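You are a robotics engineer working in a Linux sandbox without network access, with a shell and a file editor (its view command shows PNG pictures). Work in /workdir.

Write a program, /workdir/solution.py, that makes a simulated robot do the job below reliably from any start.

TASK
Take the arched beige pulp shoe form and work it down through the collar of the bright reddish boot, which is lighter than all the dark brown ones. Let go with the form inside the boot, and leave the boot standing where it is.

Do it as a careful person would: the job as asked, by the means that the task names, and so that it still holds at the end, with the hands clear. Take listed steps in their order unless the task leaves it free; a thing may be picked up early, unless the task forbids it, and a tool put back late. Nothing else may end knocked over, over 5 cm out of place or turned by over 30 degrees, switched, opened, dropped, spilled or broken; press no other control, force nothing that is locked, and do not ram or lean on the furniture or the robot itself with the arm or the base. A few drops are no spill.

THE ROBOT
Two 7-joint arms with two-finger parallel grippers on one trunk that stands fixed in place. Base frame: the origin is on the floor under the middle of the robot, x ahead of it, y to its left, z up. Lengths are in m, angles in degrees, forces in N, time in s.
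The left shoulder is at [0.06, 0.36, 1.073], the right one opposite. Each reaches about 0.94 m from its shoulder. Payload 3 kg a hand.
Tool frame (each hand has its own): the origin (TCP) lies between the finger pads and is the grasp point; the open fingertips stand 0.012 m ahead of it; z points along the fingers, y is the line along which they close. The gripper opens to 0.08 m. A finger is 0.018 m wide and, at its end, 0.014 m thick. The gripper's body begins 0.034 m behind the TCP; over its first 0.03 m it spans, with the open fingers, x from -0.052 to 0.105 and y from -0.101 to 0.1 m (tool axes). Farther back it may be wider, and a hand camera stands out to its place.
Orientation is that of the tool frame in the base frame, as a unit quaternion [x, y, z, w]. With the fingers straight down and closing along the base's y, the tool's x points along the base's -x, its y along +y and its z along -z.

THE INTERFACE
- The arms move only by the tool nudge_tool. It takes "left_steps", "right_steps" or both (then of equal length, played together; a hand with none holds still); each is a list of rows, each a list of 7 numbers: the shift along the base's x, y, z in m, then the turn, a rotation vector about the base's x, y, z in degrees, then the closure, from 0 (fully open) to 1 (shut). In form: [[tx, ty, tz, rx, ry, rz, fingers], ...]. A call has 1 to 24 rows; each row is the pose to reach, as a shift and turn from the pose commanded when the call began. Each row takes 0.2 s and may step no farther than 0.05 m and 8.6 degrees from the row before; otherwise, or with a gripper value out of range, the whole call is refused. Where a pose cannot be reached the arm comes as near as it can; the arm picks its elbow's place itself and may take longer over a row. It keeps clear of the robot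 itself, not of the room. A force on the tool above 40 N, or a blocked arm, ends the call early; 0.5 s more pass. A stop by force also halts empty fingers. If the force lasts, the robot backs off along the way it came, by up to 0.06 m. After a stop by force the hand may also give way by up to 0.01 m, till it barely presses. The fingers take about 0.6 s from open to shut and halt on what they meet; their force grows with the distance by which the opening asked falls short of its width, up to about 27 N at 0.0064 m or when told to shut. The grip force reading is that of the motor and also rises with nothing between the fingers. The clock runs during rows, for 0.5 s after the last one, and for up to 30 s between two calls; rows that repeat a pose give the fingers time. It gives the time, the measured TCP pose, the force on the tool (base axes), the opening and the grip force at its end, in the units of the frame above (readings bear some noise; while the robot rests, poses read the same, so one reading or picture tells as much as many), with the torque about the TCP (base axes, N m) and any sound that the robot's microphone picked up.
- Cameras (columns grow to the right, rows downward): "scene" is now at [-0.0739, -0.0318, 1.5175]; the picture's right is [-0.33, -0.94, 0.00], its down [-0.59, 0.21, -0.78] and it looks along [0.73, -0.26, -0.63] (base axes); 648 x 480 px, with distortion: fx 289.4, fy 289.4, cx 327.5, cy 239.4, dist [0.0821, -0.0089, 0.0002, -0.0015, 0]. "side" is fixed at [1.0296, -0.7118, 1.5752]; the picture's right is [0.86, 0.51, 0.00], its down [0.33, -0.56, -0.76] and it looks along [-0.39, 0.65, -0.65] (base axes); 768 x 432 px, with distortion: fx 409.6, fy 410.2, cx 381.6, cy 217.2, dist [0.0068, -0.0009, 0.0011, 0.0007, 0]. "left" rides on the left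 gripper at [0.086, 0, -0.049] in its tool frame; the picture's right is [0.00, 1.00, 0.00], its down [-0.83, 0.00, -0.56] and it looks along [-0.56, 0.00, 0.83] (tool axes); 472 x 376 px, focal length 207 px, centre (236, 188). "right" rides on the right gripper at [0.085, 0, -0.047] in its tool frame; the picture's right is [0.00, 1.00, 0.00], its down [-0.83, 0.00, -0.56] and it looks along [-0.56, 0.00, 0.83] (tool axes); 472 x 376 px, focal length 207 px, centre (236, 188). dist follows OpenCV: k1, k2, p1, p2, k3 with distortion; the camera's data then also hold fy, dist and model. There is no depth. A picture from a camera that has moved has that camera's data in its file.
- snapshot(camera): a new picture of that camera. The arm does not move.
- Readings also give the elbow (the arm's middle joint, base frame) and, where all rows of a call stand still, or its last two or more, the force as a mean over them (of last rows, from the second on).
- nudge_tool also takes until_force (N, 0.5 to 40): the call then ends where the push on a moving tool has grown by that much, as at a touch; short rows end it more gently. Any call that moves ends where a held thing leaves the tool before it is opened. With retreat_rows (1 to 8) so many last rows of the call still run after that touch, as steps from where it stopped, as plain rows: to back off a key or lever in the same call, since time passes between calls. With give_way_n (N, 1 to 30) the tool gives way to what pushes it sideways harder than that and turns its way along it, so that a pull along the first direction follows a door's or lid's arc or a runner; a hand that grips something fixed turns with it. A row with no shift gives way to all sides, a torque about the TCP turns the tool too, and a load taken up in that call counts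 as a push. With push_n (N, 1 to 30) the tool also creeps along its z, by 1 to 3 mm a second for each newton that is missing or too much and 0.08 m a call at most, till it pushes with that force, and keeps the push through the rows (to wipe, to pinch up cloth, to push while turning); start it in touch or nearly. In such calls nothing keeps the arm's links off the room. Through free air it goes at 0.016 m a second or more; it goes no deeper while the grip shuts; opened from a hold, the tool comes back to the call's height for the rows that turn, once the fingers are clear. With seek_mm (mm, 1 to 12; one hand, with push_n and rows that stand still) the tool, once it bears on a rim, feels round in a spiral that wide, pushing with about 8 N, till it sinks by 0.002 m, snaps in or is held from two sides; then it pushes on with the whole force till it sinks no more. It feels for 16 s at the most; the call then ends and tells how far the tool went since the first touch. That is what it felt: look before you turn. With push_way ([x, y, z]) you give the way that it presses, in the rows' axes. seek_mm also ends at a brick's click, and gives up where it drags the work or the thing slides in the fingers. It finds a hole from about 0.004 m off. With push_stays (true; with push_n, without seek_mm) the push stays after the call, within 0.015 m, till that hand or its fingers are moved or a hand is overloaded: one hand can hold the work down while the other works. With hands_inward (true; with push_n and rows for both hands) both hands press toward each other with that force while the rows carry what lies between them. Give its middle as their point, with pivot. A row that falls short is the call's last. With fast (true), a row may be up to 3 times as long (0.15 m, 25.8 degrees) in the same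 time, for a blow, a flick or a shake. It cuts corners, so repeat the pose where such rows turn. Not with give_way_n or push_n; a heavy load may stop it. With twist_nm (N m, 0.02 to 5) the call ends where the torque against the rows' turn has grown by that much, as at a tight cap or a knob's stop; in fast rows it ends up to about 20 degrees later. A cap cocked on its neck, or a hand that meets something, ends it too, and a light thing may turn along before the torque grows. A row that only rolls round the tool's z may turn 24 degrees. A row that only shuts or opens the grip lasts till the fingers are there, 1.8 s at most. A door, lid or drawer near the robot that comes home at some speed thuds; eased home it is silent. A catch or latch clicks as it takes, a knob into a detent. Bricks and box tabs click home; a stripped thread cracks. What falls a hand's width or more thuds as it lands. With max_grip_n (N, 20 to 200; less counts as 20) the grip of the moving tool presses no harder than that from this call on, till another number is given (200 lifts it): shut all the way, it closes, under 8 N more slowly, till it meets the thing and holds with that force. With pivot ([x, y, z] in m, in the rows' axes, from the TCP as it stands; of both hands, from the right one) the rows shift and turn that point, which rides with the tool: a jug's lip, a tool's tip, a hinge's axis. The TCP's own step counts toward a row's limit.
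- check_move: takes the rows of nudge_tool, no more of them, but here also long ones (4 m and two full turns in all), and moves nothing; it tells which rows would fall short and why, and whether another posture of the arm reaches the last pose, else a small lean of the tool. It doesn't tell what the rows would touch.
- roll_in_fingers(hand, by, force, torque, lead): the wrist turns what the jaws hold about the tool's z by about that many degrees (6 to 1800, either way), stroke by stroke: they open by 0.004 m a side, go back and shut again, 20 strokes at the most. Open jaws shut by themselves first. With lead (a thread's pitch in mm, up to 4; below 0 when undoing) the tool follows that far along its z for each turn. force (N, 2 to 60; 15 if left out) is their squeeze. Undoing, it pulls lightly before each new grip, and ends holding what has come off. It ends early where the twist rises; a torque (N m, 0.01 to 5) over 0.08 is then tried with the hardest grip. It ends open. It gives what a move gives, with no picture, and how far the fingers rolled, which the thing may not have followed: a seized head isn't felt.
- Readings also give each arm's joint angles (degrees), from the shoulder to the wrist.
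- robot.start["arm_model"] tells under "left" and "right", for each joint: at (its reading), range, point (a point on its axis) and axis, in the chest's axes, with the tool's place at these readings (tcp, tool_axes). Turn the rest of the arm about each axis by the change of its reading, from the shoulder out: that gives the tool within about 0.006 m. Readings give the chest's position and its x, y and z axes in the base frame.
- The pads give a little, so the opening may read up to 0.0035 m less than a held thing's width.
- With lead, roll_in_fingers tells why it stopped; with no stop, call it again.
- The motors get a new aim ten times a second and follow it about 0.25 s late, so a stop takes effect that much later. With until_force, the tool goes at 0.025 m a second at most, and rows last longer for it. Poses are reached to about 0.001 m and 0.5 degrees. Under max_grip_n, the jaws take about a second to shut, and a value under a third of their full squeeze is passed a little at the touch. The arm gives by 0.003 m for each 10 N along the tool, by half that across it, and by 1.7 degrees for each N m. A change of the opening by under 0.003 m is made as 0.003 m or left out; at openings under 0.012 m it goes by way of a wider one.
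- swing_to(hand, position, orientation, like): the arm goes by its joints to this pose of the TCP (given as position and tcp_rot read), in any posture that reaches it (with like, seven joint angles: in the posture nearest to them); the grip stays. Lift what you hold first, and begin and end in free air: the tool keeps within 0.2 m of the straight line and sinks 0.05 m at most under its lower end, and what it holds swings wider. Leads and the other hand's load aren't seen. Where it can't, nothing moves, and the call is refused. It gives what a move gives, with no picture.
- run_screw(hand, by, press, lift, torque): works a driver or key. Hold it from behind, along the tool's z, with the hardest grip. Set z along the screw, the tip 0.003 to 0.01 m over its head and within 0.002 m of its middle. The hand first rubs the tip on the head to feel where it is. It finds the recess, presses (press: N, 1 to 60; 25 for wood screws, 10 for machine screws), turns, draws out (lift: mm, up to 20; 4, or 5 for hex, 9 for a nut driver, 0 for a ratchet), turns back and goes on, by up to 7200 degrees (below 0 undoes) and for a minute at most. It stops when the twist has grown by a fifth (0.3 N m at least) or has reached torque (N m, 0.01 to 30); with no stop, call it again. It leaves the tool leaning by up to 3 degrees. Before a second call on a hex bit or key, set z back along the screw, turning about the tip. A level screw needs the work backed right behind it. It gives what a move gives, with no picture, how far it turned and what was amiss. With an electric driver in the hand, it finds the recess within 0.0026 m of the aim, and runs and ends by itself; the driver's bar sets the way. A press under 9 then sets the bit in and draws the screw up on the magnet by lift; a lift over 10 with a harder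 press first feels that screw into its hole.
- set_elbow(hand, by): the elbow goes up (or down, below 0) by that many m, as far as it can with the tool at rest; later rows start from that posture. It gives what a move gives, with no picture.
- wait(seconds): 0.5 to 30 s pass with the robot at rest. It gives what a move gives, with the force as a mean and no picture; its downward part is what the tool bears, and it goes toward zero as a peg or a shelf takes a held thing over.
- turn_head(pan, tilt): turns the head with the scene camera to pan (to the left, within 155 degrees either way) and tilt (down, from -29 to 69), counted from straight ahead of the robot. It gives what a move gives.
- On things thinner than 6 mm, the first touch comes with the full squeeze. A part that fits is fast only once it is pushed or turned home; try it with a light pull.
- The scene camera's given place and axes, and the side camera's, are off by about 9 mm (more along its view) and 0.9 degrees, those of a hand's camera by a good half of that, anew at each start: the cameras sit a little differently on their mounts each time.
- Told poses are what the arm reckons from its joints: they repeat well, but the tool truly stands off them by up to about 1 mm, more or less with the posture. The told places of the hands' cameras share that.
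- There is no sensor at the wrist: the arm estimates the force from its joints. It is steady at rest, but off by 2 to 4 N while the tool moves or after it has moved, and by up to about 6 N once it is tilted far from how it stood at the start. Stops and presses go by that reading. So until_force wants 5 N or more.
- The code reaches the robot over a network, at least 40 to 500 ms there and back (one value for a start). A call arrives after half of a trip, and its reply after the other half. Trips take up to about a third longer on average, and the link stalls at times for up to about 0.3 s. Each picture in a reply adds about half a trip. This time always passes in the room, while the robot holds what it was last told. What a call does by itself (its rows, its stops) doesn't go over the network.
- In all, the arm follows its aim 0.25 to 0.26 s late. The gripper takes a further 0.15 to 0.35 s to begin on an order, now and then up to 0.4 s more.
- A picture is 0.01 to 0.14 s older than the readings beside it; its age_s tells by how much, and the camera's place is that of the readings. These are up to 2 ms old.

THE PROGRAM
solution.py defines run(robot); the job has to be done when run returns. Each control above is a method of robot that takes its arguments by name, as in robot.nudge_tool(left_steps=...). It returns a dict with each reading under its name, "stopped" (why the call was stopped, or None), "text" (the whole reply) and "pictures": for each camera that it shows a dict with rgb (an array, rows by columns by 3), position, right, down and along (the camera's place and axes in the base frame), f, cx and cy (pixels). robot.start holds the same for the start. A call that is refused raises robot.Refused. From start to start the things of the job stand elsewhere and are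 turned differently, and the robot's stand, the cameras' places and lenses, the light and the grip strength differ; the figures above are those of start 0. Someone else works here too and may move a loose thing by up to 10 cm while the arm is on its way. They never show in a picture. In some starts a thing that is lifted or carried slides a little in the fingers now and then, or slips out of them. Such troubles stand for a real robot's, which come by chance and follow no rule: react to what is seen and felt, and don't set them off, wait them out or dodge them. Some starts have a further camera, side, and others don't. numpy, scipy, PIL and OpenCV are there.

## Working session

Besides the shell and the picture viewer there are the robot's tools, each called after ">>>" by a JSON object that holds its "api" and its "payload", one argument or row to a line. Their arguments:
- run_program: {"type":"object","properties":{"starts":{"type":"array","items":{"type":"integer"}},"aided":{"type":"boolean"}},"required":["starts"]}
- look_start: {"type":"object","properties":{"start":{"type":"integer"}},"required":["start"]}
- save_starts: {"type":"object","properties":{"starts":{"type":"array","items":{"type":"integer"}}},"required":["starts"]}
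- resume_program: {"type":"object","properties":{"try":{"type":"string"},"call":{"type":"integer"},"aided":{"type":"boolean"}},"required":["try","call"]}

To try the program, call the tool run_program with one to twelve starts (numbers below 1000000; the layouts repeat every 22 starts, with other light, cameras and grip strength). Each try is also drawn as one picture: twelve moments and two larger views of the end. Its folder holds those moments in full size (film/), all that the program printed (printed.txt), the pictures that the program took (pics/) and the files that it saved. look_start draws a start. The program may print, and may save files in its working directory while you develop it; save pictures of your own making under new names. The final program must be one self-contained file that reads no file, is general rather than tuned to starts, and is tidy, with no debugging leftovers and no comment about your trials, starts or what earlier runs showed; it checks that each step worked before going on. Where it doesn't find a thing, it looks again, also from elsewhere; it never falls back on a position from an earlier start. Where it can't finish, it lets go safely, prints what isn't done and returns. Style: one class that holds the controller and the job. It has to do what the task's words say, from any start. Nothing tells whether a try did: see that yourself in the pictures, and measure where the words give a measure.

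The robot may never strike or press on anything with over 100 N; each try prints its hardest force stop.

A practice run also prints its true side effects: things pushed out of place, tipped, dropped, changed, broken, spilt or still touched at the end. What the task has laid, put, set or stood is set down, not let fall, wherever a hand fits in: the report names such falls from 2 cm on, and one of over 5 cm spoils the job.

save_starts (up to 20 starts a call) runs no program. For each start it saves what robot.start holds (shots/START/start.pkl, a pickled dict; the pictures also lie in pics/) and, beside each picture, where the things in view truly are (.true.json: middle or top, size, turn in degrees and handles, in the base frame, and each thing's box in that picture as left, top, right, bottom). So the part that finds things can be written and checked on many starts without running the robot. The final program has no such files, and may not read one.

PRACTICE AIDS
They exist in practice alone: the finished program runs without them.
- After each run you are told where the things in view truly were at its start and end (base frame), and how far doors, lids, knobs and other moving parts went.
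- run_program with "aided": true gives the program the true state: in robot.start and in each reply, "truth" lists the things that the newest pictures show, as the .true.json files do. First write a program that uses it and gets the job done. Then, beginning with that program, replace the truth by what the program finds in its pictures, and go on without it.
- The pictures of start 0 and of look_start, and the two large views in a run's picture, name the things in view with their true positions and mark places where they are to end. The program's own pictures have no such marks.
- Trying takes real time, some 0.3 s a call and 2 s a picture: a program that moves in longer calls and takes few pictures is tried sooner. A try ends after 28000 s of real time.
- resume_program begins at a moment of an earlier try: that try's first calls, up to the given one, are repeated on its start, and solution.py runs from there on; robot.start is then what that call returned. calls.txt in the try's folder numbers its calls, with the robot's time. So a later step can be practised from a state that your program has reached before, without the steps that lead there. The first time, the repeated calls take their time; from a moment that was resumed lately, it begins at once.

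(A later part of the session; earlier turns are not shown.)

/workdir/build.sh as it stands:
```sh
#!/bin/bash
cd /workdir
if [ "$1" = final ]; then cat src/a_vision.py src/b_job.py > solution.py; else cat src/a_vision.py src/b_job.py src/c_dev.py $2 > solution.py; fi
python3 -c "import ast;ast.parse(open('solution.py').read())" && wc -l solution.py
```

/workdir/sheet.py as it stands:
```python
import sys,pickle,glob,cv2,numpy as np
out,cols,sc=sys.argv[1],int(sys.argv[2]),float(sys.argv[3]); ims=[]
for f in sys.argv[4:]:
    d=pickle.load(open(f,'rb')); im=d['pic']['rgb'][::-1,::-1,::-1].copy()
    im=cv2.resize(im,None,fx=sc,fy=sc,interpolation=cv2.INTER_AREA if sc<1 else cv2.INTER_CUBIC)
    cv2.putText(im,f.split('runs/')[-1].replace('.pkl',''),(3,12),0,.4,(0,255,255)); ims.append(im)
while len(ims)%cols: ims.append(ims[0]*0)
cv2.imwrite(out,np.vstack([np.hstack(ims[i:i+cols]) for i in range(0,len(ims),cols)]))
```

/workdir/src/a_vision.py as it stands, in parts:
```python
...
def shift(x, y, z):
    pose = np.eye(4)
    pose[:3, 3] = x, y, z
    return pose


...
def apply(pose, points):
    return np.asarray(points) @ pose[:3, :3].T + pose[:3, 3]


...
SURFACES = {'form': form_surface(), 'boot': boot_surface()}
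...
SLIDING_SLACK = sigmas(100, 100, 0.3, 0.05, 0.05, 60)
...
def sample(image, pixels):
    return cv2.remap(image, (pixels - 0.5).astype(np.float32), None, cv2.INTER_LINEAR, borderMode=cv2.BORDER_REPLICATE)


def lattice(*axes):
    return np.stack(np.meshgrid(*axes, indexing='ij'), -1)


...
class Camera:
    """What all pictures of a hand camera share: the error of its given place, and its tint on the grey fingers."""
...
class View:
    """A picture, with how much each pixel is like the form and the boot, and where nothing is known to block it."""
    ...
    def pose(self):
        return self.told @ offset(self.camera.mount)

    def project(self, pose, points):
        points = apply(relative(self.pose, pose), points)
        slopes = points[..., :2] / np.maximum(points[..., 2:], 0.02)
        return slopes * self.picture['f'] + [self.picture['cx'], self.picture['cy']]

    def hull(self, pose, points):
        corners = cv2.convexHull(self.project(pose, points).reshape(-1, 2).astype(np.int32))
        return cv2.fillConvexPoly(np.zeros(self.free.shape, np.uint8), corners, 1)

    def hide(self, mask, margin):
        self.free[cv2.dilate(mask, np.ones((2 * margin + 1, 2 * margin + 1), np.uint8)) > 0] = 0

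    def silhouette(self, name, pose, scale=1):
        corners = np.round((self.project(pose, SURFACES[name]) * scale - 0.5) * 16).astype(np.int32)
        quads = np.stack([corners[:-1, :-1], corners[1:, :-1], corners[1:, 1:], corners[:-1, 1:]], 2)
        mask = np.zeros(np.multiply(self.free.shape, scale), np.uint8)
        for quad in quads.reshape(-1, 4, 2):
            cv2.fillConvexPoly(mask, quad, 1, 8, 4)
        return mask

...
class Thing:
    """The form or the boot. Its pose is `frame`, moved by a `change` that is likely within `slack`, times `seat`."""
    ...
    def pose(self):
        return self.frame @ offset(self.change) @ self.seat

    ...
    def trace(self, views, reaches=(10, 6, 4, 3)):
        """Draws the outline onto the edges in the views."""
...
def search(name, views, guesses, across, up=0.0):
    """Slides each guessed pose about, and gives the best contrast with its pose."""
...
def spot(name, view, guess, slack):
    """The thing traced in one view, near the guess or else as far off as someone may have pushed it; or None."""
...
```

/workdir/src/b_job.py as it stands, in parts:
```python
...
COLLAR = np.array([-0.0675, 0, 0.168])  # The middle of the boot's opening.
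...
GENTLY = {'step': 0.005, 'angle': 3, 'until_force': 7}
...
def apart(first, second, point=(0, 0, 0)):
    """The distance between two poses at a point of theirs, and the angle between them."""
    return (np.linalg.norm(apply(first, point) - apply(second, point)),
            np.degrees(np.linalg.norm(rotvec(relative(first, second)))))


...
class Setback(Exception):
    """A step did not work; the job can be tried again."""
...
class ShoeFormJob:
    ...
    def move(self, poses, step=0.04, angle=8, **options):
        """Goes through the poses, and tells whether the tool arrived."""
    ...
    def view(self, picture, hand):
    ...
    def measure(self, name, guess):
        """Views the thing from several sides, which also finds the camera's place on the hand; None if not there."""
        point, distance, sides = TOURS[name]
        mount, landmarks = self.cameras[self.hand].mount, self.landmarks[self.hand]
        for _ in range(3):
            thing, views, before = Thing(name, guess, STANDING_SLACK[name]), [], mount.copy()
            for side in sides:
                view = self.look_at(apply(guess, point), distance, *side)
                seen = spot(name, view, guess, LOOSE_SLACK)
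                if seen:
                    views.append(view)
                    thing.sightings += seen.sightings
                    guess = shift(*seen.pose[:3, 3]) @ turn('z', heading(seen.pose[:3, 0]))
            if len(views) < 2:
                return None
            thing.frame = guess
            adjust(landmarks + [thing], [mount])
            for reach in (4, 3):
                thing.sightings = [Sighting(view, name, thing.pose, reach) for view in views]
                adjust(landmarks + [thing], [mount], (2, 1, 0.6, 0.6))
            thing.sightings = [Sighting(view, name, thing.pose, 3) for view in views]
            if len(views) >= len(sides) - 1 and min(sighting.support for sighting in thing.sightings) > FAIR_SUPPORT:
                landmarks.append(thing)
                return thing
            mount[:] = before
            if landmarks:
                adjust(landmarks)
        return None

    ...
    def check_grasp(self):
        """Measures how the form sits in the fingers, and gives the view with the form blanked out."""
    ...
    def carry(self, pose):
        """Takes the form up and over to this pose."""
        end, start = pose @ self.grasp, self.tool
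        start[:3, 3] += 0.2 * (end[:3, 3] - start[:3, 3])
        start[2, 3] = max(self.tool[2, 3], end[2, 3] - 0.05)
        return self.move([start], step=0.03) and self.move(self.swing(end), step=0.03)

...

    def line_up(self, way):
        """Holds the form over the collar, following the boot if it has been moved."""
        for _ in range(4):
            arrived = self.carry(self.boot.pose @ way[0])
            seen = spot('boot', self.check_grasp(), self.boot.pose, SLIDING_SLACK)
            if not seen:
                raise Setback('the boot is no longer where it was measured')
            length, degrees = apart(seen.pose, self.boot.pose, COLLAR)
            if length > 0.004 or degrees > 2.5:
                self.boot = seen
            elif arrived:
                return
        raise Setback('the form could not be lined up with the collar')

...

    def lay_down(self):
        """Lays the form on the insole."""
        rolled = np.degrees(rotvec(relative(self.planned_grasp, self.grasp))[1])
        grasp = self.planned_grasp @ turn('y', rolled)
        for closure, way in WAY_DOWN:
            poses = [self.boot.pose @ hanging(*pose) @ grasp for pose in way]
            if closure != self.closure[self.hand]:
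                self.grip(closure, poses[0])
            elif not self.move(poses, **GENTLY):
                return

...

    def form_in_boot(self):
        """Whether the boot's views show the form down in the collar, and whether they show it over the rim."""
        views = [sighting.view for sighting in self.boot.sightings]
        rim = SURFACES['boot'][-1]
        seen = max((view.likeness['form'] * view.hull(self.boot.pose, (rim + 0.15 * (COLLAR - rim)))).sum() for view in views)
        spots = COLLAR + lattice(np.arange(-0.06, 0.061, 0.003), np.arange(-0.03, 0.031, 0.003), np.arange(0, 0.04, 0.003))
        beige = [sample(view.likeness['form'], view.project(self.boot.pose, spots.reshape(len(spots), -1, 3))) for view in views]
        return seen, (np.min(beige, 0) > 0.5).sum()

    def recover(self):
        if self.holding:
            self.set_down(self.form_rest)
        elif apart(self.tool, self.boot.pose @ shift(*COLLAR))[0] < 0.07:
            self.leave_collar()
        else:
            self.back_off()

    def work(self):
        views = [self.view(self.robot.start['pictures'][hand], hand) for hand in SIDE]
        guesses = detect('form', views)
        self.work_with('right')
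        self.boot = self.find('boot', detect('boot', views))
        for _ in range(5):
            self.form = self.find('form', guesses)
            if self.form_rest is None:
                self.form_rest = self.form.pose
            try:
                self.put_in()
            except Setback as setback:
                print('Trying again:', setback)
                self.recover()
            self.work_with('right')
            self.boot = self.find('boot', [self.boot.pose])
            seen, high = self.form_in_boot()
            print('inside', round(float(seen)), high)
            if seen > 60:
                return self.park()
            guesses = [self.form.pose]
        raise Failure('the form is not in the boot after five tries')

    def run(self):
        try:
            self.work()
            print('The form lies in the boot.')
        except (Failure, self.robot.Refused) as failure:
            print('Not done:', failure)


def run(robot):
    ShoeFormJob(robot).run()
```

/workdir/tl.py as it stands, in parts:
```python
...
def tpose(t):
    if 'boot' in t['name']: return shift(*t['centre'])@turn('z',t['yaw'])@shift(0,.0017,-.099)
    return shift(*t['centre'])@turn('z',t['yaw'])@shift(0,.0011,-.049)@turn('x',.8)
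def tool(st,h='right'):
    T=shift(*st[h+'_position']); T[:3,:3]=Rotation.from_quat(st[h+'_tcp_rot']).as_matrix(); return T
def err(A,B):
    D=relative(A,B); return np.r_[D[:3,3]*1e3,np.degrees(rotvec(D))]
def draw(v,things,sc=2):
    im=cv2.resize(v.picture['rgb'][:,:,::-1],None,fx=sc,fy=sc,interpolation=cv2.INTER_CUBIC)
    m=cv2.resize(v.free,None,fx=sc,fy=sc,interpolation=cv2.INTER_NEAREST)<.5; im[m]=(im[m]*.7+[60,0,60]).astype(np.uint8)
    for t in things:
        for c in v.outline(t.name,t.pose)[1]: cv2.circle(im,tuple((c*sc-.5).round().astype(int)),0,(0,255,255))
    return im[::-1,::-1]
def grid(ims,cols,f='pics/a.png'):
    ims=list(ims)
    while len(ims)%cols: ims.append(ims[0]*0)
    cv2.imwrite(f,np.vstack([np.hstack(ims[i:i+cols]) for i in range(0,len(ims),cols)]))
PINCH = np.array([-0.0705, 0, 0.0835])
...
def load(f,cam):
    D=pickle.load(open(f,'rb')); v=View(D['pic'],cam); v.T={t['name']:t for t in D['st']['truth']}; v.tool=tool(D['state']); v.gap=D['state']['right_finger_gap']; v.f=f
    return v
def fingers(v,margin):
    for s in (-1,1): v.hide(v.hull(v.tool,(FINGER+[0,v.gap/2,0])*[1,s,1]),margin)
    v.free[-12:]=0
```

>>> {"api": "run_program", "payload": {
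  "starts": [1000,1001,1002,1003,1004,1005,1006,1007]
}}

```text
start 1000: the program ran to its end; ended at 120 s after 53 calls; force stops 0; side effects: none; picture: runs/020_start1000/film.png
truly, at the start (base frame, m): pulp shoe form middle [0.862, 0.136, 0.864], turned -2.0 degrees; reddish left boot middle [0.786, -0.283, 0.859], turned 151.0 degrees; crepe rubber block middle [0.709, 0.122, 0.827], turned -66.0 degrees
truly, at the end (base frame, m): pulp shoe form middle [0.802, -0.293, 0.836], turned 151.0 degrees; reddish left boot middle [0.784, -0.282, 0.859], turned 151.0 degrees
inside 834 0
The form lies in the boot.

start 1001: the program ran to its end; ended at 133 s after 73 calls; force stops 0; side effects: none; picture: runs/020_start1001/film.png
truly, at the start (base frame, m): pulp shoe form middle [0.812, 0.086, 0.864], turned -2.0 degrees; reddish left boot middle [0.737, -0.254, 0.859], turned 145.0 degrees; crepe rubber block middle [0.659, 0.072, 0.827], turned -66.0 degrees
truly, at the end (base frame, m): pulp shoe form middle [0.811, 0.086, 0.864], turned -1.0 degrees; reddish left boot middle [0.737, -0.255, 0.859], turned 143.0 degrees
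Trying again: the form does not pass the collar
inside 156 0
The form lies in the boot.

start 1002: the program ran to its end; ended at 101 s after 53 calls; force stops 0; side effects: none; picture: runs/020_start1002/film.png
truly, at the start (base frame, m): pulp shoe form middle [0.762, 0.086, 0.864], turned -2.0 degrees; reddish left boot middle [0.757, -0.293, 0.859], turned 114.0 degrees; crepe rubber block middle [0.609, 0.071, 0.827], turned -66.0 degrees; wrapping sheet middle [0.71, 0.183, 0.816], its own corners [[0.578, 0.41, 0.818], [0.536, 0.005, 0.817], [0.834, -0.036, 0.818], [0.877, 0.369, 0.816]], 100% lying open
truly, at the end (base frame, m): pulp shoe form middle [0.759, -0.312, 0.836], turned 113.0 degrees; reddish left boot middle [0.755, -0.293, 0.859], turned 112.0 degrees
inside 976 0
The form lies in the boot.

start 1003: the program ran to its end; ended at 111 s after 54 calls; force stops 0; side effects: none; picture: runs/020_start1003/film.png
truly, at the start (base frame, m): pulp shoe form middle [0.762, 0.186, 0.864], turned -2.0 degrees; reddish left boot middle [0.736, -0.249, 0.859], turned 158.0 degrees
truly, at the end (base frame, m): pulp shoe form middle [0.739, -0.252, 0.835], turned 158.0 degrees; reddish left boot middle [0.733, -0.249, 0.859], turned 157.0 degrees
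inside 909 0
The form lies in the boot.

start 1004: the program ran to its end; ended at 121 s after 54 calls; force stops 0; side effects: none; picture: runs/020_start1004/film.png
truly, at the start (base frame, m): pulp shoe form middle [0.812, 0.136, 0.864], turned -2.0 degrees; reddish left boot middle [0.737, -0.23, 0.859], turned -173.0 degrees
truly, at the end (base frame, m): pulp shoe form middle [0.751, -0.228, 0.836], turned -172.0 degrees; reddish left boot middle [0.734, -0.23, 0.859], turned -172.0 degrees
inside 1159 0
The form lies in the boot.

start 1005: the program ran to its end; ended at 103 s after 53 calls; force stops 0; side effects: none; picture: runs/020_start1005/film.png
truly, at the start (base frame, m): pulp shoe form middle [0.812, 0.136, 0.864], turned -2.0 degrees; reddish left boot middle [0.741, -0.163, 0.859], turned -60.0 degrees
truly, at the end (base frame, m): pulp shoe form middle [0.746, -0.171, 0.833], turned -58.0 degrees; reddish left boot middle [0.741, -0.164, 0.859], turned -60.0 degrees
inside 627 0
The form lies in the boot.

start 1006: the program ran to its end; ended at 93 s after 52 calls; force stops 0; side effects: none; picture: runs/020_start1006/film.png
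truly, at the start (base frame, m): pulp shoe form middle [0.862, 0.136, 0.864], turned -2.0 degrees; reddish left boot middle [0.804, -0.303, 0.859], turned -92.0 degrees
truly, at the end (base frame, m): pulp shoe form middle [0.805, -0.293, 0.835], turned -91.0 degrees; reddish left boot middle [0.803, -0.306, 0.859], turned -92.0 degrees
inside 533 0
The form lies in the boot.

start 1007: the program ran to its end; ended at 93 s after 52 calls; force stops 0; side effects: none; picture: runs/020_start1007/film.png
truly, at the start (base frame, m): pulp shoe form middle [0.812, 0.186, 0.864], turned -2.0 degrees; reddish left boot middle [0.737, -0.161, 0.859], turned 19.0 degrees; crepe rubber block middle [0.659, 0.171, 0.827], turned -66.0 degrees
truly, at the end (base frame, m): pulp shoe form middle [0.748, -0.155, 0.833], turned 20.0 degrees; reddish left boot middle [0.74, -0.161, 0.859], turned 19.0 degrees
inside 1289 6
The form lies in the boot.
```

```bash
cd /workdir; cut -c1-200 runs/020_start1001/log.txt; grep -h -E "MISS|plan" runs/020_start100[02-7]/log.txt | cut -c1-200; ls runs/020_start1001/*.pkl | wc -l; python3 - <<'E'
import glob,subprocess
fs=[]
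for d in sorted(glob.glob('/workdir/runs/020_*')):
    fs.append(sorted(glob.glob(d+'/v_*.pkl'))[-2])
fs+=sorted(glob.glob('/workdir/runs/020_start1001/v_*.pkl'))[9:13]
subprocess.run(['python3','sheet.py','pics/a.png','4','1']+fs)
E
```

```text
measure boot right 0 4 (([ 736.1, -254.1, 762.3]), 144.8, [0.82, 0.72, 0.91, 0.84], ([-3.8, 4.9, -8.2, -0.6, 0.4, -0.2]))
measure form right 4 7 (([810.6, 86.6, 816.9]), -1.1, [1.0, 0.75, 0.85], ([-3.3, 2.2, -8.6, -0.9, 0.3, -0.2]))
plan right ([(-1, 5)], [0])
grasp 10 0.0025 [-1.2 0.9 -1.9 0.1 -0.1 0.2] {}
grasp 11 0.0025 [ 0.  0.2 -2.  0.3 -1.  0.3] {}
grasp 12 0.0025 [ 0.1 0.2 -1.6 0.2 -0.7 -0. ] {}
grasp 13 0.0025 [ 0.2 -0. -1.4 0.2 -1.1 0.2] {}
MISS 13 work_in stopped in row 4 (right hand): the force on the tool changed [ 5.4 -7.4 -68.5 -20.2  0.2 -1.3] [2.7, -1.0, 2.1] [46.6, 34.1, -46.7, 95.4, 24.2, 49.4, 119.1] [-31.5 -0.8 249.6]
grasp 14 0.0025 [ 0.  0.1 -1.9 0.2 -1.  0.2] {}
grasp 15 0.0025 [ 0.3 -0. -1.8 0.2 -1.  0.3] {}
MISS 15 work_in stopped in row 3 (right hand): the force on the tool changed [ 4.8 -7.2 -68. -19.9 -0.1 -1.4] [3.3, 1.0, 2.4] [46.4, 34.1, -46.6, 95.1, 24.2, 49.9, 119.1] [-31.6 -0.2 249.4]
grasp 16 0.0025 [-0.2 -0.2 -1.9 0.3 -0.8 0.1] {}
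grasp 17 0.0025 [ 0.1 0.1 -1.3 0.1 -1.1 0.3] {}
MISS 17 work_in stopped in row 3 (right hand): the force on the tool changed [ 4.7 -6.9 -69.3 -20.  0.2 -1.1] [3.5, -0.1, 1.1] [46.4, 34.0, -46.6, 95.3, 24.3, 49.6, 119.3] [-32.  0. 250.1]
measure boot right 17 21 (([ 736.8, -256.1, 760.4]), 143.5, [0.77, 0.73, 0.96, 0.81], ([-5.5, 2.1, -7.4, -0.8, 0.7, -0.2]))
clock 132.5 looks 21 cpu 8
plan right ([(-1, 0)], [2])
plan right ([(-1, 5)], [0])
plan right ([(-1, 5)], [0])
plan right ([(-1, 0)], [0])
plan right ([(-1, -5)], [0])
plan right ([(-1, -5)], [0])
plan right ([(-1, -5)], [0])
21
```

View /workdir/pics/a.png

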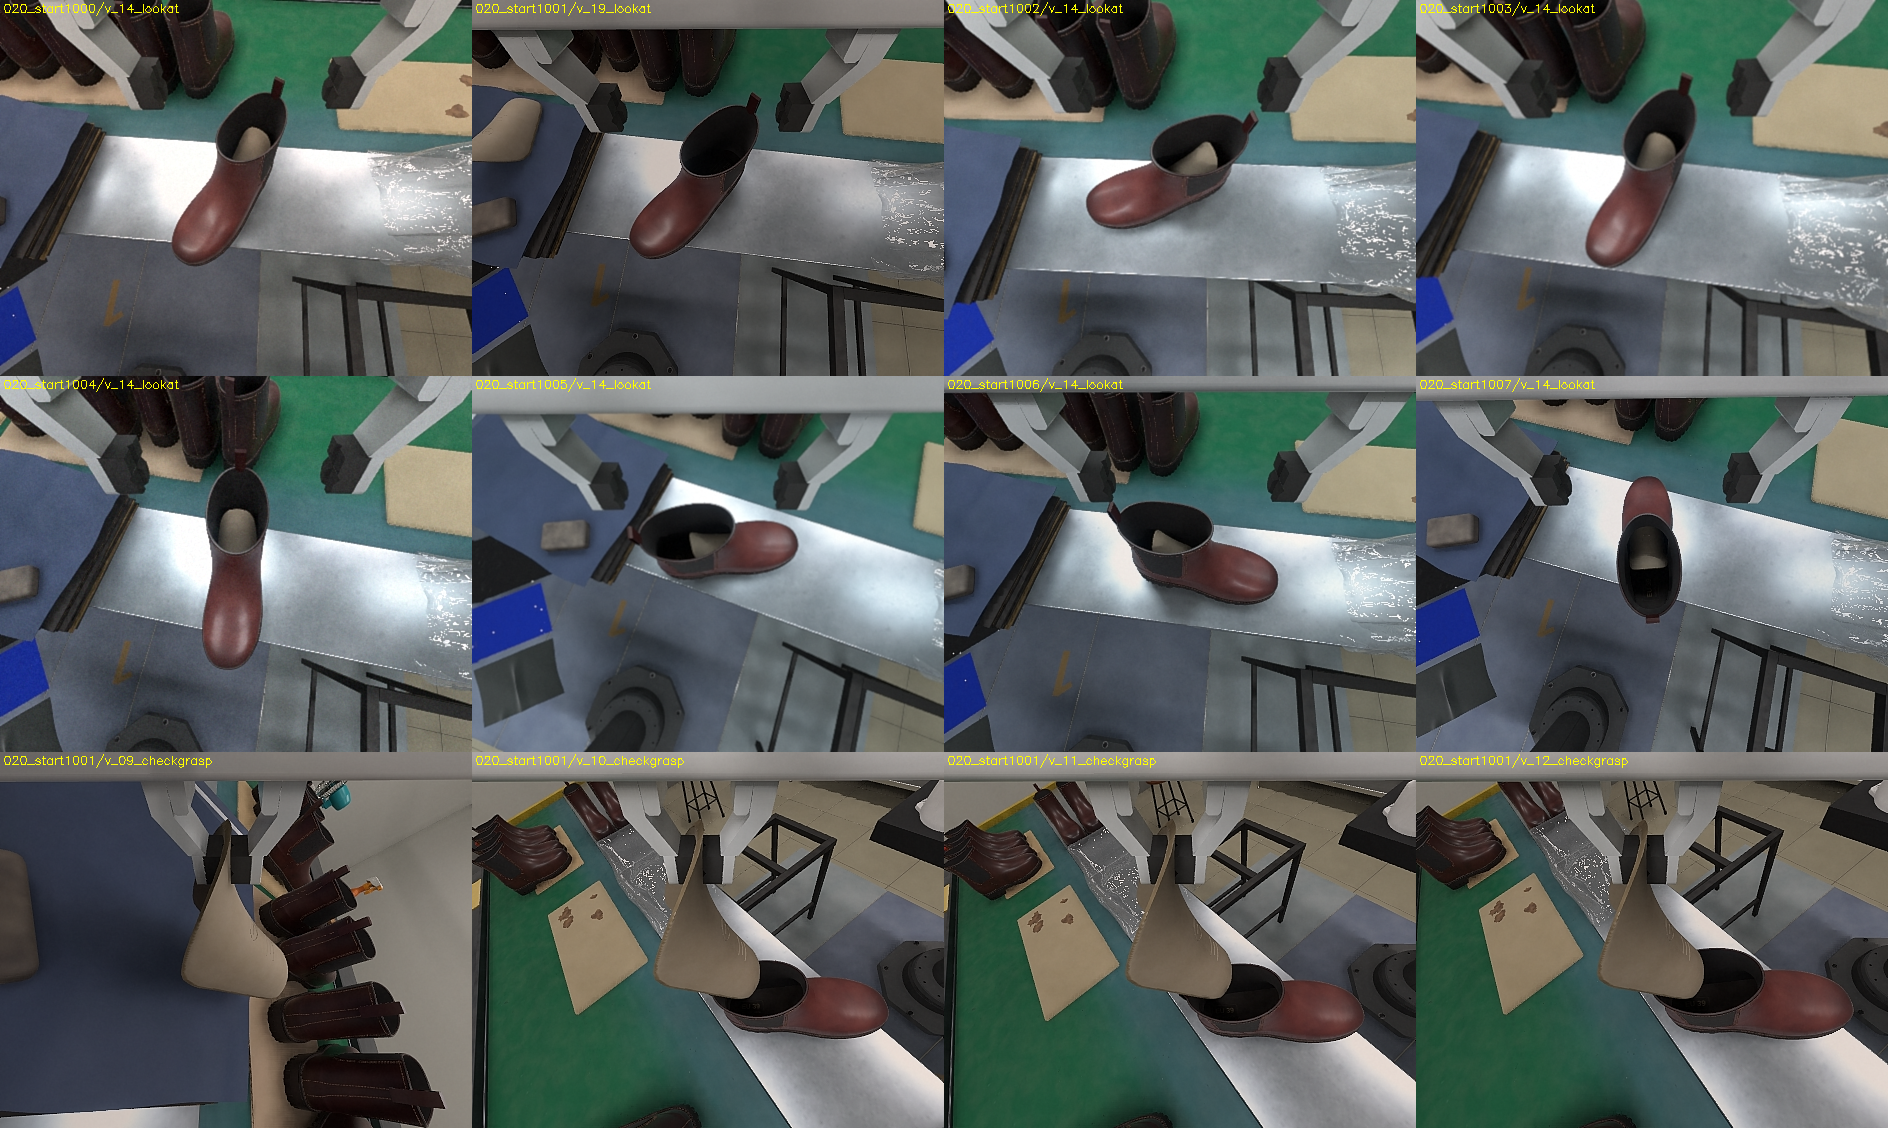

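```bash
cd /workdir; export OMP_NUM_THREADS=1; cat > t12.py <<'E'
exec(open('tl.py').read())
TR={1000:(.786,-.283,151),1001:(.737,-.254,145),1002:(.757,-.293,114),1003:(.736,-.249,158),1004:(.737,-.23,-173),1005:(.741,-.163,-60),1006:(.804,-.303,-92),1007:(.737,-.161,19)}
for s,(x,y,a) in TR.items():
    T={t['name']:t for t in json.load(open(f'shots/{s%22}/pics/000_scene.true.json'))['things']}
    TB=tpose(dict(name='boot',centre=[x,y,.859],yaw=a)); TF=tpose(T['pulp shoe form'])
    F=sorted(glob.glob(f'runs/020_start{s}/v_*checkgrasp.pkl')); D=pickle.load(open(F[1],'rb'))
    ec=apply(np.linalg.inv(TB)@D['boot'],[-.0675,0,.168])-[-.0675,0,.168]
    ef=apply(np.linalg.inv(TF)@D['form'],PINCH)-PINCH
    print(s,T['reddish left boot']['centre'],T['reddish left boot']['yaw'],'collar',ec*1e3,err(TB,D['boot'])[3:],'pinch',ef*1e3,err(TF,D['form'])[3:])
E
python3 t12.py; cat runs/020_start1001/calls.txt | sed -n 25,40p | cut -c1-150
```

```text
1000 [0.786, -0.284, 0.859] 151.0 collar [-0.86 -0.59 -0.26] [-0.01 -0.2   0.2 ] pinch [ 0.11 -0.16 -0.07] [0.06 0.07 0.16]
1001 [0.737, -0.254, 0.859] 145.0 collar [ 0.15 -0.44  0.35] [-0.05 -0.23 -0.2 ] pinch [ 0.05 -0.37  0.19] [-0.33  0.43  0.49]
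1002 [0.757, -0.293, 0.859] 114.0 collar [-1.18 -0.16  0.96] [ 0.07 -0.28  0.65] pinch [-1.33  0.42  0.08] [-1.12 -0.69 -0.53]
1003 [0.736, -0.249, 0.859] 158.0 collar [ 0.02 -0.5  -0.22] [-0.06 -0.02  0.61] pinch [-0.52 -0.71  0.62] [-0.34 -0.11 -0.07]
1004 [0.737, -0.23, 0.859] -173.0 collar [ 1.53 -2.41 -0.91] [ 0.   -0.02  0.05] pinch [-1.71  0.94 -0.44] [-0.31  0.   -0.37]
1005 [0.741, -0.163, 0.859] -60.0 collar [-1.73 -0.97 -0.48] [ 0.14  0.07 -0.06] pinch [-1.28 -0.07  0.03] [-0.1  -0.01 -0.13]
1006 [0.804, -0.303, 0.859] -92.0 collar [-0.68 -0.13  0.09] [ 0.35  0.08 -0.1 ] pinch [-0.48  1.    0.66] [-0.22  0.06  0.26]
1007 [0.737, -0.161, 0.859] 19.0 collar [-0.57 -0.75 -0.07] [-0.19 -0.23 -0.16] pinch [ 1.34 -1.26 -0.81] [-0.18  0.1   0.01]
25 41.6 s snapshot
26 43.4 s nudge_tool
27 48.0 s nudge_tool
28 51.1 s nudge_tool
29 51.2 s snapshot
30 52.0 s nudge_tool
31 52.8 s nudge_tool
32 52.8 s snapshot
33 55.6 s nudge_tool
34 55.7 s snapshot
35 60.3 s nudge_tool
36 61.1 s nudge_tool
37 62.4 s nudge_tool
38 66.9 s nudge_tool
39 67.7 s nudge_tool
40 68.4 s nudge_tool
```

```bash
cd /workdir; export OMP_NUM_THREADS=1; cat >> tl.py <<'E'
def reload(f):
    D=pickle.load(open(f,'rb')); cam=Camera(D['pic']); cam.mount=D['mount']; cam.white=D['white']
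    v=View(D['pic'],cam); h=D['hand']; v.tool=tool(D['state'],h); v.gap=D['state'][h+'_finger_gap']; v.D=D; fingers(v,3); return v
E
cat > t13.py <<'E'
exec(open('tl.py').read())
TB=tpose(dict(name='boot',centre=[.737,-.254,.859],yaw=145)); ims=[]
for f in sorted(glob.glob(f'runs/020_start1001/v_*checkgrasp.pkl'))[1:4]:
    v=reload(f); D=v.D
    ec=apply(np.linalg.inv(TB)@D['boot'],[-.0675,0,.168])-[-.0675,0,.168]; print(ec*1e3,err(TB,D['boot'])[5])
    v.hide(v.silhouette('form',v.tool@np.linalg.inv(D['grasp'])),3)
    t=spot('boot',v,D['boot'],SLIDING_SLACK); print('  ',t.support,err(TB,t.pose))
    t2=Thing('boot',TB,SLIDING_SLACK).trace([v],(4,3)); print('  ',t2.support,err(TB,t2.pose))
    im=draw(v,[t],2).copy(); 
    for p in t.sightings[0].targets: cv2.circle(im,(int(im.shape[1]-p[0]*2),int(im.shape[0]-p[1]*2)),1,(0,0,255))
    ims.append(im[300:600,400:])
    ims.append(np.repeat(cv2.resize((v.likeness['boot']*255).astype(np.uint8),None,fx=2,fy=2)[::-1,::-1,None],3,2)[300:600,400:])
grid(ims,2)
E
python3 t13.py
```

```text
[ 0.15 -0.44  0.35] -0.19981186966982456
   0.76 [-3.87  2.29  0.56 -0.05 -0.22 -0.65]
   0.7704918032786885 [-3.6   2.35 -0.06  0.    0.01 -0.48]
[-4.59  3.32  0.29] -0.658027677459676
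   0.734375 [-2.99  2.35  0.49 -0.05 -0.21 -0.57]
   0.7401574803149606 [-2.92  2.3  -0.02  0.    0.01 -0.44]
[-4.59  3.32  0.29] -0.658027677459676
   0.6666666666666666 [-1.76  1.58  0.52 -0.05 -0.21 -0.03]
   0.6875 [-1.61  1.65  0.02 -0.    0.01 -0.04]
```

View /workdir/pics/a.png

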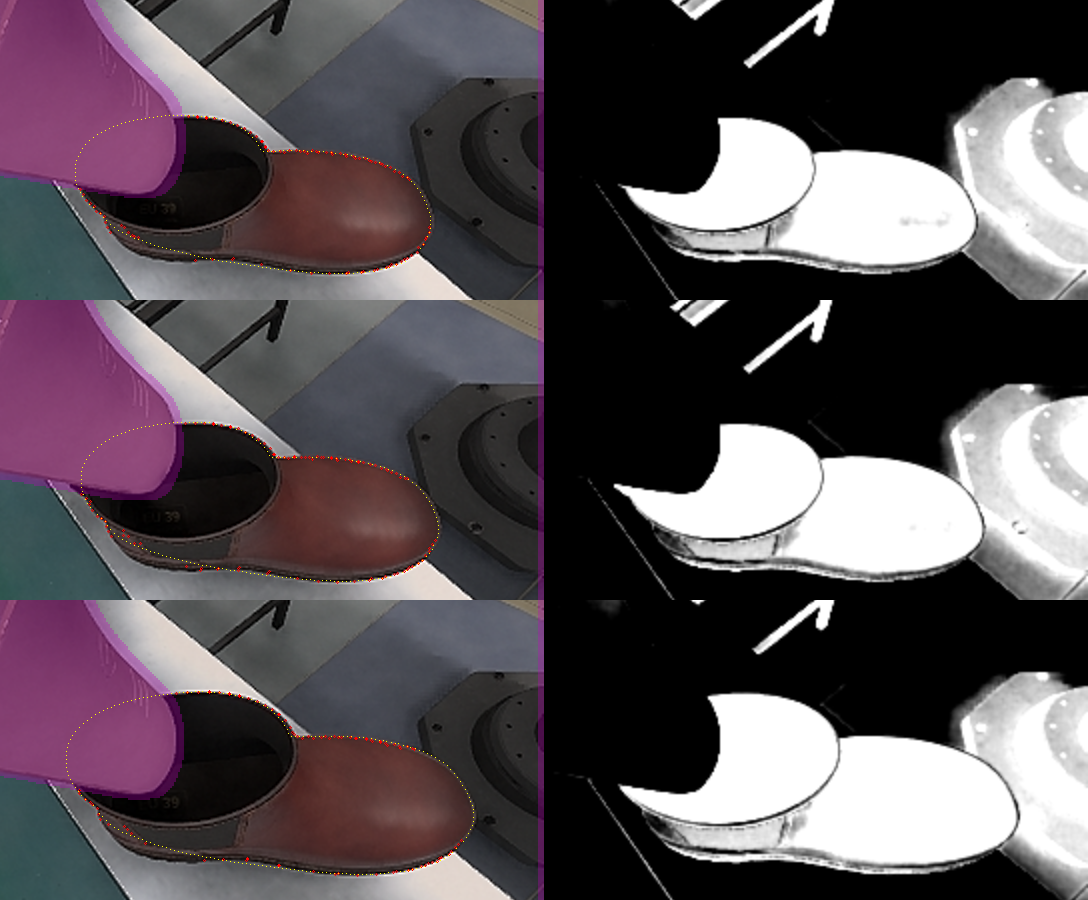

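```bash
cd /workdir; export OMP_NUM_THREADS=1; cat > t14.py <<'E'
exec(open('tl.py').read()); exec(open('src/b_job.py').read())
for d in sorted(glob.glob('runs/02[0-9]_start*')):
    F=sorted(glob.glob(d+'/v_*.pkl')); o=d[-8:]
    for fs,B in ((F[:4],pickle.load(open(F[5],'rb'))['boot']),(F[-4:],pickle.load(open(F[-1],'rb'))['boot'])):
        vs=[reload(f) for f in fs]; rim=SURFACES['boot'][-1]; o+=' |'
        for v in vs:
            m=v.hull(B,rim+.15*(COLLAR-rim))>0
            leather=np.median(v.rgb[(v.silhouette('boot',B)>0)&(v.reddish>.7)],0)
            o+=f" {int((v.likeness['form']*(v.rgb[...,1]>.55*leather[0]))[m].sum()):4d}"
        o+=f' L{leather.round()}'
    print(o)
E
python3 t14.py
```

```text
tart1000 |    0    0    0   32 L[77. 45. 42.] |    0   71  665    0 L[77. 45. 42.]
tart1001 |  110    3    0  162 L[70. 41. 39.] |    0    0    0    0 L[66. 38. 36.]
tart1002 |    0    0    0    0 L[98. 61. 60.] |   31    0  586   43 L[96. 60. 59.]
tart1003 |    1    0    0   16 L[73. 44. 43.] |   18   14  690    0 L[82. 50. 49.]
tart1004 |    0    0    0   34 L[62. 39. 39.] |    0  113 1017   24 L[58. 36. 36.]
tart1005 |    4  182    0   86 L[40. 27. 28.] |    0    3  378   72 L[43. 29. 30.]
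tart1006 |   20    5    0   76 L[47. 33. 35.] |    0    1  391    2 L[54. 38. 40.]
tart1007 |    7    3    3    0 L[58. 37. 37.] |    9   26  337    0 L[57. 36. 36.]
```

```bash
cd /workdir; export OMP_NUM_THREADS=1; python3 - <<'E'
s=open('src/b_job.py').read()
a=s.index('    def line_up('); b=s.index('    def lay_down(')
s=s[:a]+'''    def line_up(self, pose):
        """Holds the form over the collar, and makes sure that the boot is still there."""
        if not self.carry(self.boot.pose @ pose):
            self.check_grasp()
            raise Setback('the hand did not get over the boot')
        seen = spot('boot', self.check_grasp(), self.boot.pose, SLIDING_SLACK)
        if not seen or apart(seen.pose, self.boot.pose, COLLAR)[0] > 0.008:
            self.boot = seen or self.boot
            raise Setback('the boot is no longer where it was measured')

    def work_in(self, way):
        """Works the form down through the collar. Draws it out again if it meets resistance."""
        for first, last in ((0, 2), (2, 4), (4, len(way))):
            poses = [pose @ self.grasp for pose in way]
            if not self.move(poses[first:last], **GENTLY) or not self.holding:
                if self.holding:
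                    passed = np.argmin([apart(pose, self.tool)[0] for pose in poses])
                    self.move(poses[:max(passed, 1)][::-1], step=0.008, angle=4)
                return False
            if last == 2:
                self.check_grasp()
        return True

'''+s[b:]
s=s.replace('''        for _ in range(3):
            self.line_up(way)
            if self.work_in(way):
''','''        for aside in (0, 0.002, -0.002):
            self.line_up(way[0])
            if self.work_in([self.boot.pose @ shift(abs(aside), aside, 0) @ pose for pose in way]):
''')
a=s.index('    def form_in_boot('); b=s.index('    def recover(')
s=s[:a]+'''    def form_in_boot(self):
        """Whether the boot's views show the form down in the collar, and whether they show it over the rim."""
        boot, views = self.boot.pose, [sighting.view for sighting in self.boot.sightings]
        top = min(views, key=lambda view: view.pose[2, 2])
        leather = np.median(top.rgb[(top.silhouette('boot', boot) > 0) & (top.reddish > 0.5), 0])
        opening = top.hull(boot, 0.85 * SURFACES['boot'][-1] + 0.15 * COLLAR)
        seen = (top.likeness['form'] * (top.rgb[..., 1] > 0.6 * leather) * opening).sum()
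        spots = COLLAR + lattice(*(np.arange(low, high, 0.003) for low, high in ((-0.06, 0.06), (-0.03, 0.03), (0, 0.04))))
        pixels = (view.project(boot, spots.reshape(len(spots), -1, 3)) for view in views)
        beige = [sample(view.likeness['form'], at) for view, at in zip(views, pixels)]
        return seen, (np.min(beige, 0) > 0.5).sum()

'''+s[b:]
s=s.replace("if seen > 60:","if seen > 100:")
open('src/b_job.py','w').write(s)
E
./build.sh
```

```text
873 solution.py
```

>>> {"api": "run_program", "payload": {
  "starts": [1008,1009,1010,1011,1012,1013,1014,1015,1016,1017,1018,1019]
}}

```text
start 1008: the program ran to its end; ended at 97 s after 52 calls; force stops 0; side effects: none; picture: runs/021_start1008/film.png
truly, at the start (base frame, m): pulp shoe form middle [0.812, 0.136, 0.864], turned -2.0 degrees; reddish left boot middle [0.765, -0.251, 0.859], turned 64.0 degrees; crepe rubber block middle [0.659, 0.121, 0.827], turned -66.0 degrees; wrapping sheet middle [0.76, 0.233, 0.816], its own corners [[0.628, 0.46, 0.818], [0.586, 0.055, 0.817], [0.884, 0.014, 0.818], [0.927, 0.419, 0.816]], 100% lying open
truly, at the end (base frame, m): pulp shoe form middle [0.757, -0.265, 0.836], turned 64.0 degrees; reddish left boot middle [0.765, -0.251, 0.859], turned 63.0 degrees
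inside 749 0
The form lies in the boot.

start 1009: the program ran to its end; ended at 88 s after 52 calls; force stops 0; side effects: none; picture: runs/021_start1009/film.png
truly, at the start (base frame, m): pulp shoe form middle [0.762, 0.186, 0.864], turned -2.0 degrees; reddish left boot middle [0.689, -0.234, 0.859], turned -18.0 degrees; crepe rubber block middle [0.609, 0.172, 0.827], turned -66.0 degrees
truly, at the end (base frame, m): pulp shoe form middle [0.691, -0.233, 0.834], turned -16.0 degrees; reddish left boot middle [0.69, -0.234, 0.859], turned -18.0 degrees
inside 540 0
The form lies in the boot.

start 1010: the program ran to its end; ended at 93 s after 52 calls; force stops 0; side effects: none; picture: runs/021_start1010/film.png
truly, at the start (base frame, m): pulp shoe form middle [0.812, 0.136, 0.864], turned -2.0 degrees; reddish left boot middle [0.695, -0.28, 0.859], turned 97.0 degrees; crepe rubber block middle [0.659, 0.121, 0.827], turned -66.0 degrees; wrapping sheet middle [0.76, 0.233, 0.816], its own corners [[0.628, 0.46, 0.818], [0.586, 0.055, 0.817], [0.884, 0.014, 0.818], [0.927, 0.419, 0.816]], 100% lying open; tied sheet bundle middle [0.757, 0.267, 0.787], turned -96.0 degrees
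truly, at the end (base frame, m): pulp shoe form middle [0.694, -0.3, 0.837], turned 97.0 degrees; reddish left boot middle [0.694, -0.277, 0.859], turned 96.0 degrees
inside 898 0
The form lies in the boot.

start 1011: the program ran to its end; ended at 107 s after 54 calls; force stops 0; side effects: none; picture: runs/021_start1011/film.png
truly, at the start (base frame, m): pulp shoe form middle [0.762, 0.086, 0.864], turned -2.0 degrees; reddish left boot middle [0.746, -0.191, 0.859], turned -131.0 degrees; wrapping sheet middle [0.71, 0.184, 0.816], its own corners [[0.578, 0.41, 0.818], [0.536, 0.005, 0.817], [0.834, -0.036, 0.818], [0.877, 0.369, 0.816]], 100% lying open; crepe rubber block middle [0.609, 0.072, 0.827], turned -66.0 degrees; tied sheet bundle middle [0.707, 0.217, 0.787], turned -96.0 degrees
truly, at the end (base frame, m): pulp shoe form middle [0.756, -0.178, 0.836], turned -130.0 degrees; reddish left boot middle [0.743, -0.192, 0.859], turned -130.0 degrees
inside 840 0
The form lies in the boot.

start 1012: the program ran to its end; ended at 100 s after 54 calls; force stops 0; side effects: none; picture: runs/021_start1012/film.png
truly, at the start (base frame, m): pulp shoe form middle [0.812, 0.086, 0.864], turned -2.0 degrees; reddish left boot middle [0.793, -0.279, 0.859], turned 129.0 degrees; crepe rubber block middle [0.659, 0.072, 0.827], turned -66.0 degrees; wrapping sheet middle [0.76, 0.184, 0.816], its own corners [[0.628, 0.41, 0.818], [0.586, 0.005, 0.817], [0.884, -0.036, 0.818], [0.927, 0.369, 0.816]], 100% lying open
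truly, at the end (base frame, m): pulp shoe form middle [0.795, -0.285, 0.835], turned 129.0 degrees; reddish left boot middle [0.791, -0.278, 0.859], turned 128.0 degrees
inside 476 0
The form lies in the boot.

start 1013: the program ran to its end; ended at 122 s after 60 calls; force stops 0; side effects: none; picture: runs/021_start1013/film.png
truly, at the start (base frame, m): pulp shoe form middle [0.762, 0.186, 0.864], turned -2.0 degrees; reddish left boot middle [0.659, -0.206, 0.859], turned 87.0 degrees
truly, at the end (base frame, m): pulp shoe form middle [0.658, -0.205, 0.834], turned 88.0 degrees; reddish left boot middle [0.659, -0.205, 0.859], turned 86.0 degrees
inside 527 0
The form lies in the boot.

start 1014: the program ran to its end; ended at 108 s after 61 calls; force stops 0; side effects: none; picture: runs/021_start1014/film.png
truly, at the start (base frame, m): pulp shoe form middle [0.862, 0.136, 0.864], turned -2.0 degrees; reddish left boot middle [0.797, -0.132, 0.859], turned 16.0 degrees; crepe rubber block middle [0.709, 0.121, 0.827], turned -66.0 degrees; wrapping sheet middle [0.81, 0.233, 0.816], its own corners [[0.678, 0.46, 0.818], [0.636, 0.055, 0.817], [0.934, 0.014, 0.818], [0.977, 0.419, 0.816]], 100% lying open
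truly, at the end (base frame, m): pulp shoe form middle [0.806, -0.126, 0.833], turned 13.0 degrees; reddish left boot middle [0.798, -0.131, 0.859], turned 16.0 degrees
inside 394 0
The form lies in the boot.

start 1015: the program ran to its end; ended at 97 s after 54 calls; force stops 0; side effects: none; picture: runs/021_start1015/film.png
truly, at the start (base frame, m): pulp shoe form middle [0.812, 0.136, 0.864], turned -2.0 degrees; reddish left boot middle [0.802, -0.246, 0.859], turned -124.0 degrees; crepe rubber block middle [0.659, 0.122, 0.827], turned -66.0 degrees; wrapping sheet middle [0.76, 0.234, 0.816], its own corners [[0.628, 0.46, 0.818], [0.586, 0.055, 0.817], [0.884, 0.014, 0.818], [0.927, 0.419, 0.816]], 100% lying open
truly, at the end (base frame, m): pulp shoe form middle [0.811, -0.234, 0.836], turned -121.0 degrees; reddish left boot middle [0.8, -0.247, 0.859], turned -123.0 degrees
inside 495 0
The form lies in the boot.

start 1016: the program ran to its end; ended at 90 s after 52 calls; force stops 0; side effects: none; picture: runs/021_start1016/film.png
truly, at the start (base frame, m): pulp shoe form middle [0.862, 0.186, 0.864], turned -2.0 degrees; reddish left boot middle [0.836, -0.235, 0.859], turned 3.0 degrees
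truly, at the end (base frame, m): pulp shoe form middle [0.828, -0.236, 0.835], turned 3.0 degrees; reddish left boot middle [0.839, -0.236, 0.859], turned 3.0 degrees
inside 572 0
The form lies in the boot.

start 1017: the program ran to its end; ended at 110 s after 52 calls; force stops 0; side effects: none; picture: runs/021_start1017/film.png
truly, at the start (base frame, m): pulp shoe form middle [0.762, 0.136, 0.864], turned -2.0 degrees; reddish left boot middle [0.668, -0.154, 0.859], turned 117.0 degrees; crepe rubber block middle [0.609, 0.121, 0.827], turned -66.0 degrees
truly, at the end (base frame, m): pulp shoe form middle [0.662, -0.147, 0.833], turned 118.0 degrees; reddish left boot middle [0.667, -0.153, 0.859], turned 116.0 degrees
inside 596 0
The form lies in the boot.

start 1018: the program ran to its end; ended at 106 s after 61 calls; force stops 0; side effects: none; picture: runs/021_start1018/film.png
truly, at the start (base frame, m): pulp shoe form middle [0.812, 0.136, 0.864], turned -2.0 degrees; reddish left boot middle [0.795, -0.209, 0.859], turned -49.0 degrees; crepe rubber block middle [0.659, 0.122, 0.827], turned -66.0 degrees; wrapping sheet middle [0.76, 0.234, 0.816], its own corners [[0.628, 0.46, 0.818], [0.586, 0.055, 0.817], [0.884, 0.014, 0.818], [0.927, 0.419, 0.816]], 100% lying open; tied sheet bundle middle [0.757, 0.267, 0.787], turned -96.0 degrees
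truly, at the end (base frame, m): pulp shoe form middle [0.783, -0.192, 0.836], turned -50.0 degrees; reddish left boot middle [0.795, -0.21, 0.859], turned -50.0 degrees
inside 718 0
The form lies in the boot.

start 1019: the program ran to its end; ended at 104 s after 54 calls; force stops 0; side effects: none; picture: runs/021_start1019/film.png
truly, at the start (base frame, m): pulp shoe form middle [0.762, 0.136, 0.864], turned -2.0 degrees; reddish left boot middle [0.709, -0.262, 0.859], turned 151.0 degrees; wrapping sheet middle [0.71, 0.233, 0.816], its own corners [[0.578, 0.46, 0.818], [0.536, 0.055, 0.817], [0.834, 0.014, 0.818], [0.877, 0.419, 0.816]], 100% lying open; crepe rubber block middle [0.609, 0.121, 0.827], turned -66.0 degrees; tied sheet bundle middle [0.707, 0.267, 0.787], turned -96.0 degrees
truly, at the end (base frame, m): pulp shoe form middle [0.696, -0.257, 0.833], turned 153.0 degrees; reddish left boot middle [0.705, -0.261, 0.859], turned 150.0 degrees
inside 544 0
The form lies in the boot.
```

```bash
cd /workdir; for d in runs/021_*; do echo -n "${d: -4} "; grep -E "MISS|measure" $d/log.txt | sed -E 's/ \(\(\[[^]]*\]\), [-0-9.]*, / /; s/, \(\[.*//; s/measure //; s/right//' | cut -c1-140 | tr '\n' ';'; echo; done; grep -h "^grasp" runs/021_*/log.txt | python3 -c "
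import sys,re,numpy as np
A=np.array([[float(x) for x in re.search(r'\[(.*?)\]',l).group(1).split()] for l in sys.stdin]); print(A.mean(0).round(1),A.std(0).round(1),np.abs(A).max(0))"
```

```text
1008 boot  0 4 [0.64, 0.83, 0.85, 0.91];form  4 7 [0.99, 0.75, 0.8];MISS 12 lay_down stopped in row 8 ( hand): the force on the tool changed [-0.1 1.8 -0.2 0.2 -0.1 -0.2] [-1.4, 0.0, 1.3] [3.1, 37.0, 5.4, 87.;boot  12 16 [0.78, 0.85, 0.89, 0.87];
1009 boot  0 4 [0.74, 0.67, 0.87, 0.78];form  4 7 [1.0, 0.83, 0.89];boot  12 16 [0.76, 0.73, 0.86, 0.72];
1010 boot  0 4 [0.93, 0.8, 0.83];form  4 7 [0.99, 0.79, 0.78];boot  12 16 [0.51, 0.92, 0.89, 0.93];
1011 boot  0 4 [0.85, 0.6, 0.76, 0.72];form  4 7 [1.0, 0.81, 0.97];boot  12 16 [0.86, 0.6, 0.77, 0.76];
1012 boot  0 4 [0.74, 0.8, 0.9, 0.87];form  4 7 [1.0, 0.73, 0.86];boot  12 16 [0.72, 0.8, 0.89, 0.84];
1013 boot  0 4 [0.76, 0.82, 0.94, 0.83];form  4 7 [1.0, 0.75, 0.89];MISS 12 work_in stopped in row 9 ( hand): the force on the tool changed [ -0.  -4.8 -71.7 -20.3 -0.1 -0.4] [0.4, -0.9, -0.9] [3.1, 16.0, 12.;boot  14 18 [0.61, 0.86, 0.94, 0.8];
1014 boot  0 4 [0.7, 0.83, 0.93, 0.96];form  4 7 [0.92, 0.7, 0.81];MISS 12 work_in stopped in row 8 ( hand): the force on the tool changed [ 0.8  0.5 -74. -16.8 -0.1 -0. ] [-0.4, 2.0, 3.8] [10.2, 47.4, 13.0,;boot  14 18 [0.7, 0.81, 0.91, 0.96];
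1015 boot  0 4 [0.78, 0.66, 0.66, 0.93];form  4 7 [0.99, 0.75, 0.81];boot  12 16 [0.79, 0.66, 0.66, 0.9];
1016 boot  0 4 [0.63, 0.73, 0.88, 0.96];form  4 7 [0.89, 0.77, 0.84];MISS 12 lay_down stopped in row 8 ( hand): the force on the tool changed [-0.3 6.6 1. -0.  0.3 0.3] [0.1, -1.3, 0.6] [-3.5, 51.7, 15.2, 64.3;boot  12 16 [0.59, 0.77, 0.88, 0.96];
1017 boot  0 4 [0.75, 0.95, 0.93];form  4 7 [1.0, 0.8, 0.88];boot  12 16 [0.57, 0.75, 0.95, 0.95];
1018 boot  0 4 [0.69, 0.72, 0.86, 0.78];form  4 7 [1.0, 0.8, 0.8];MISS 12 work_in stopped in row 8 ( hand): the force on the tool changed [ -5.8  0.1 -74.3 -16.6 -0.  1.3] [-1.2, 1.0, 1.0] [11.2, 37.4, 1.2,;MISS 14 lay_down stopped in row 8 ( hand): the force on the tool changed [-0.1 3.8 0.2 0.1 -0.3 -0. ] [-1.3, 0.5, 0.6] [10.1, 42.2, 3.5, 80.;boot  14 18 [0.71, 0.74, 0.82, 0.72];
1019 boot  0 4 [0.83, 0.8, 0.93, 0.78];form  4 7 [1.0, 0.82, 0.92];boot  12 16 [0.79, 0.8, 0.81, 0.82];
[-0.9  0.3  1.  -0.   0.2 -0.1] [0.9 0.5 1.1 0.3 0.4 0.4] [2.6 2.  3.  1.2 1.1 1.4]
```

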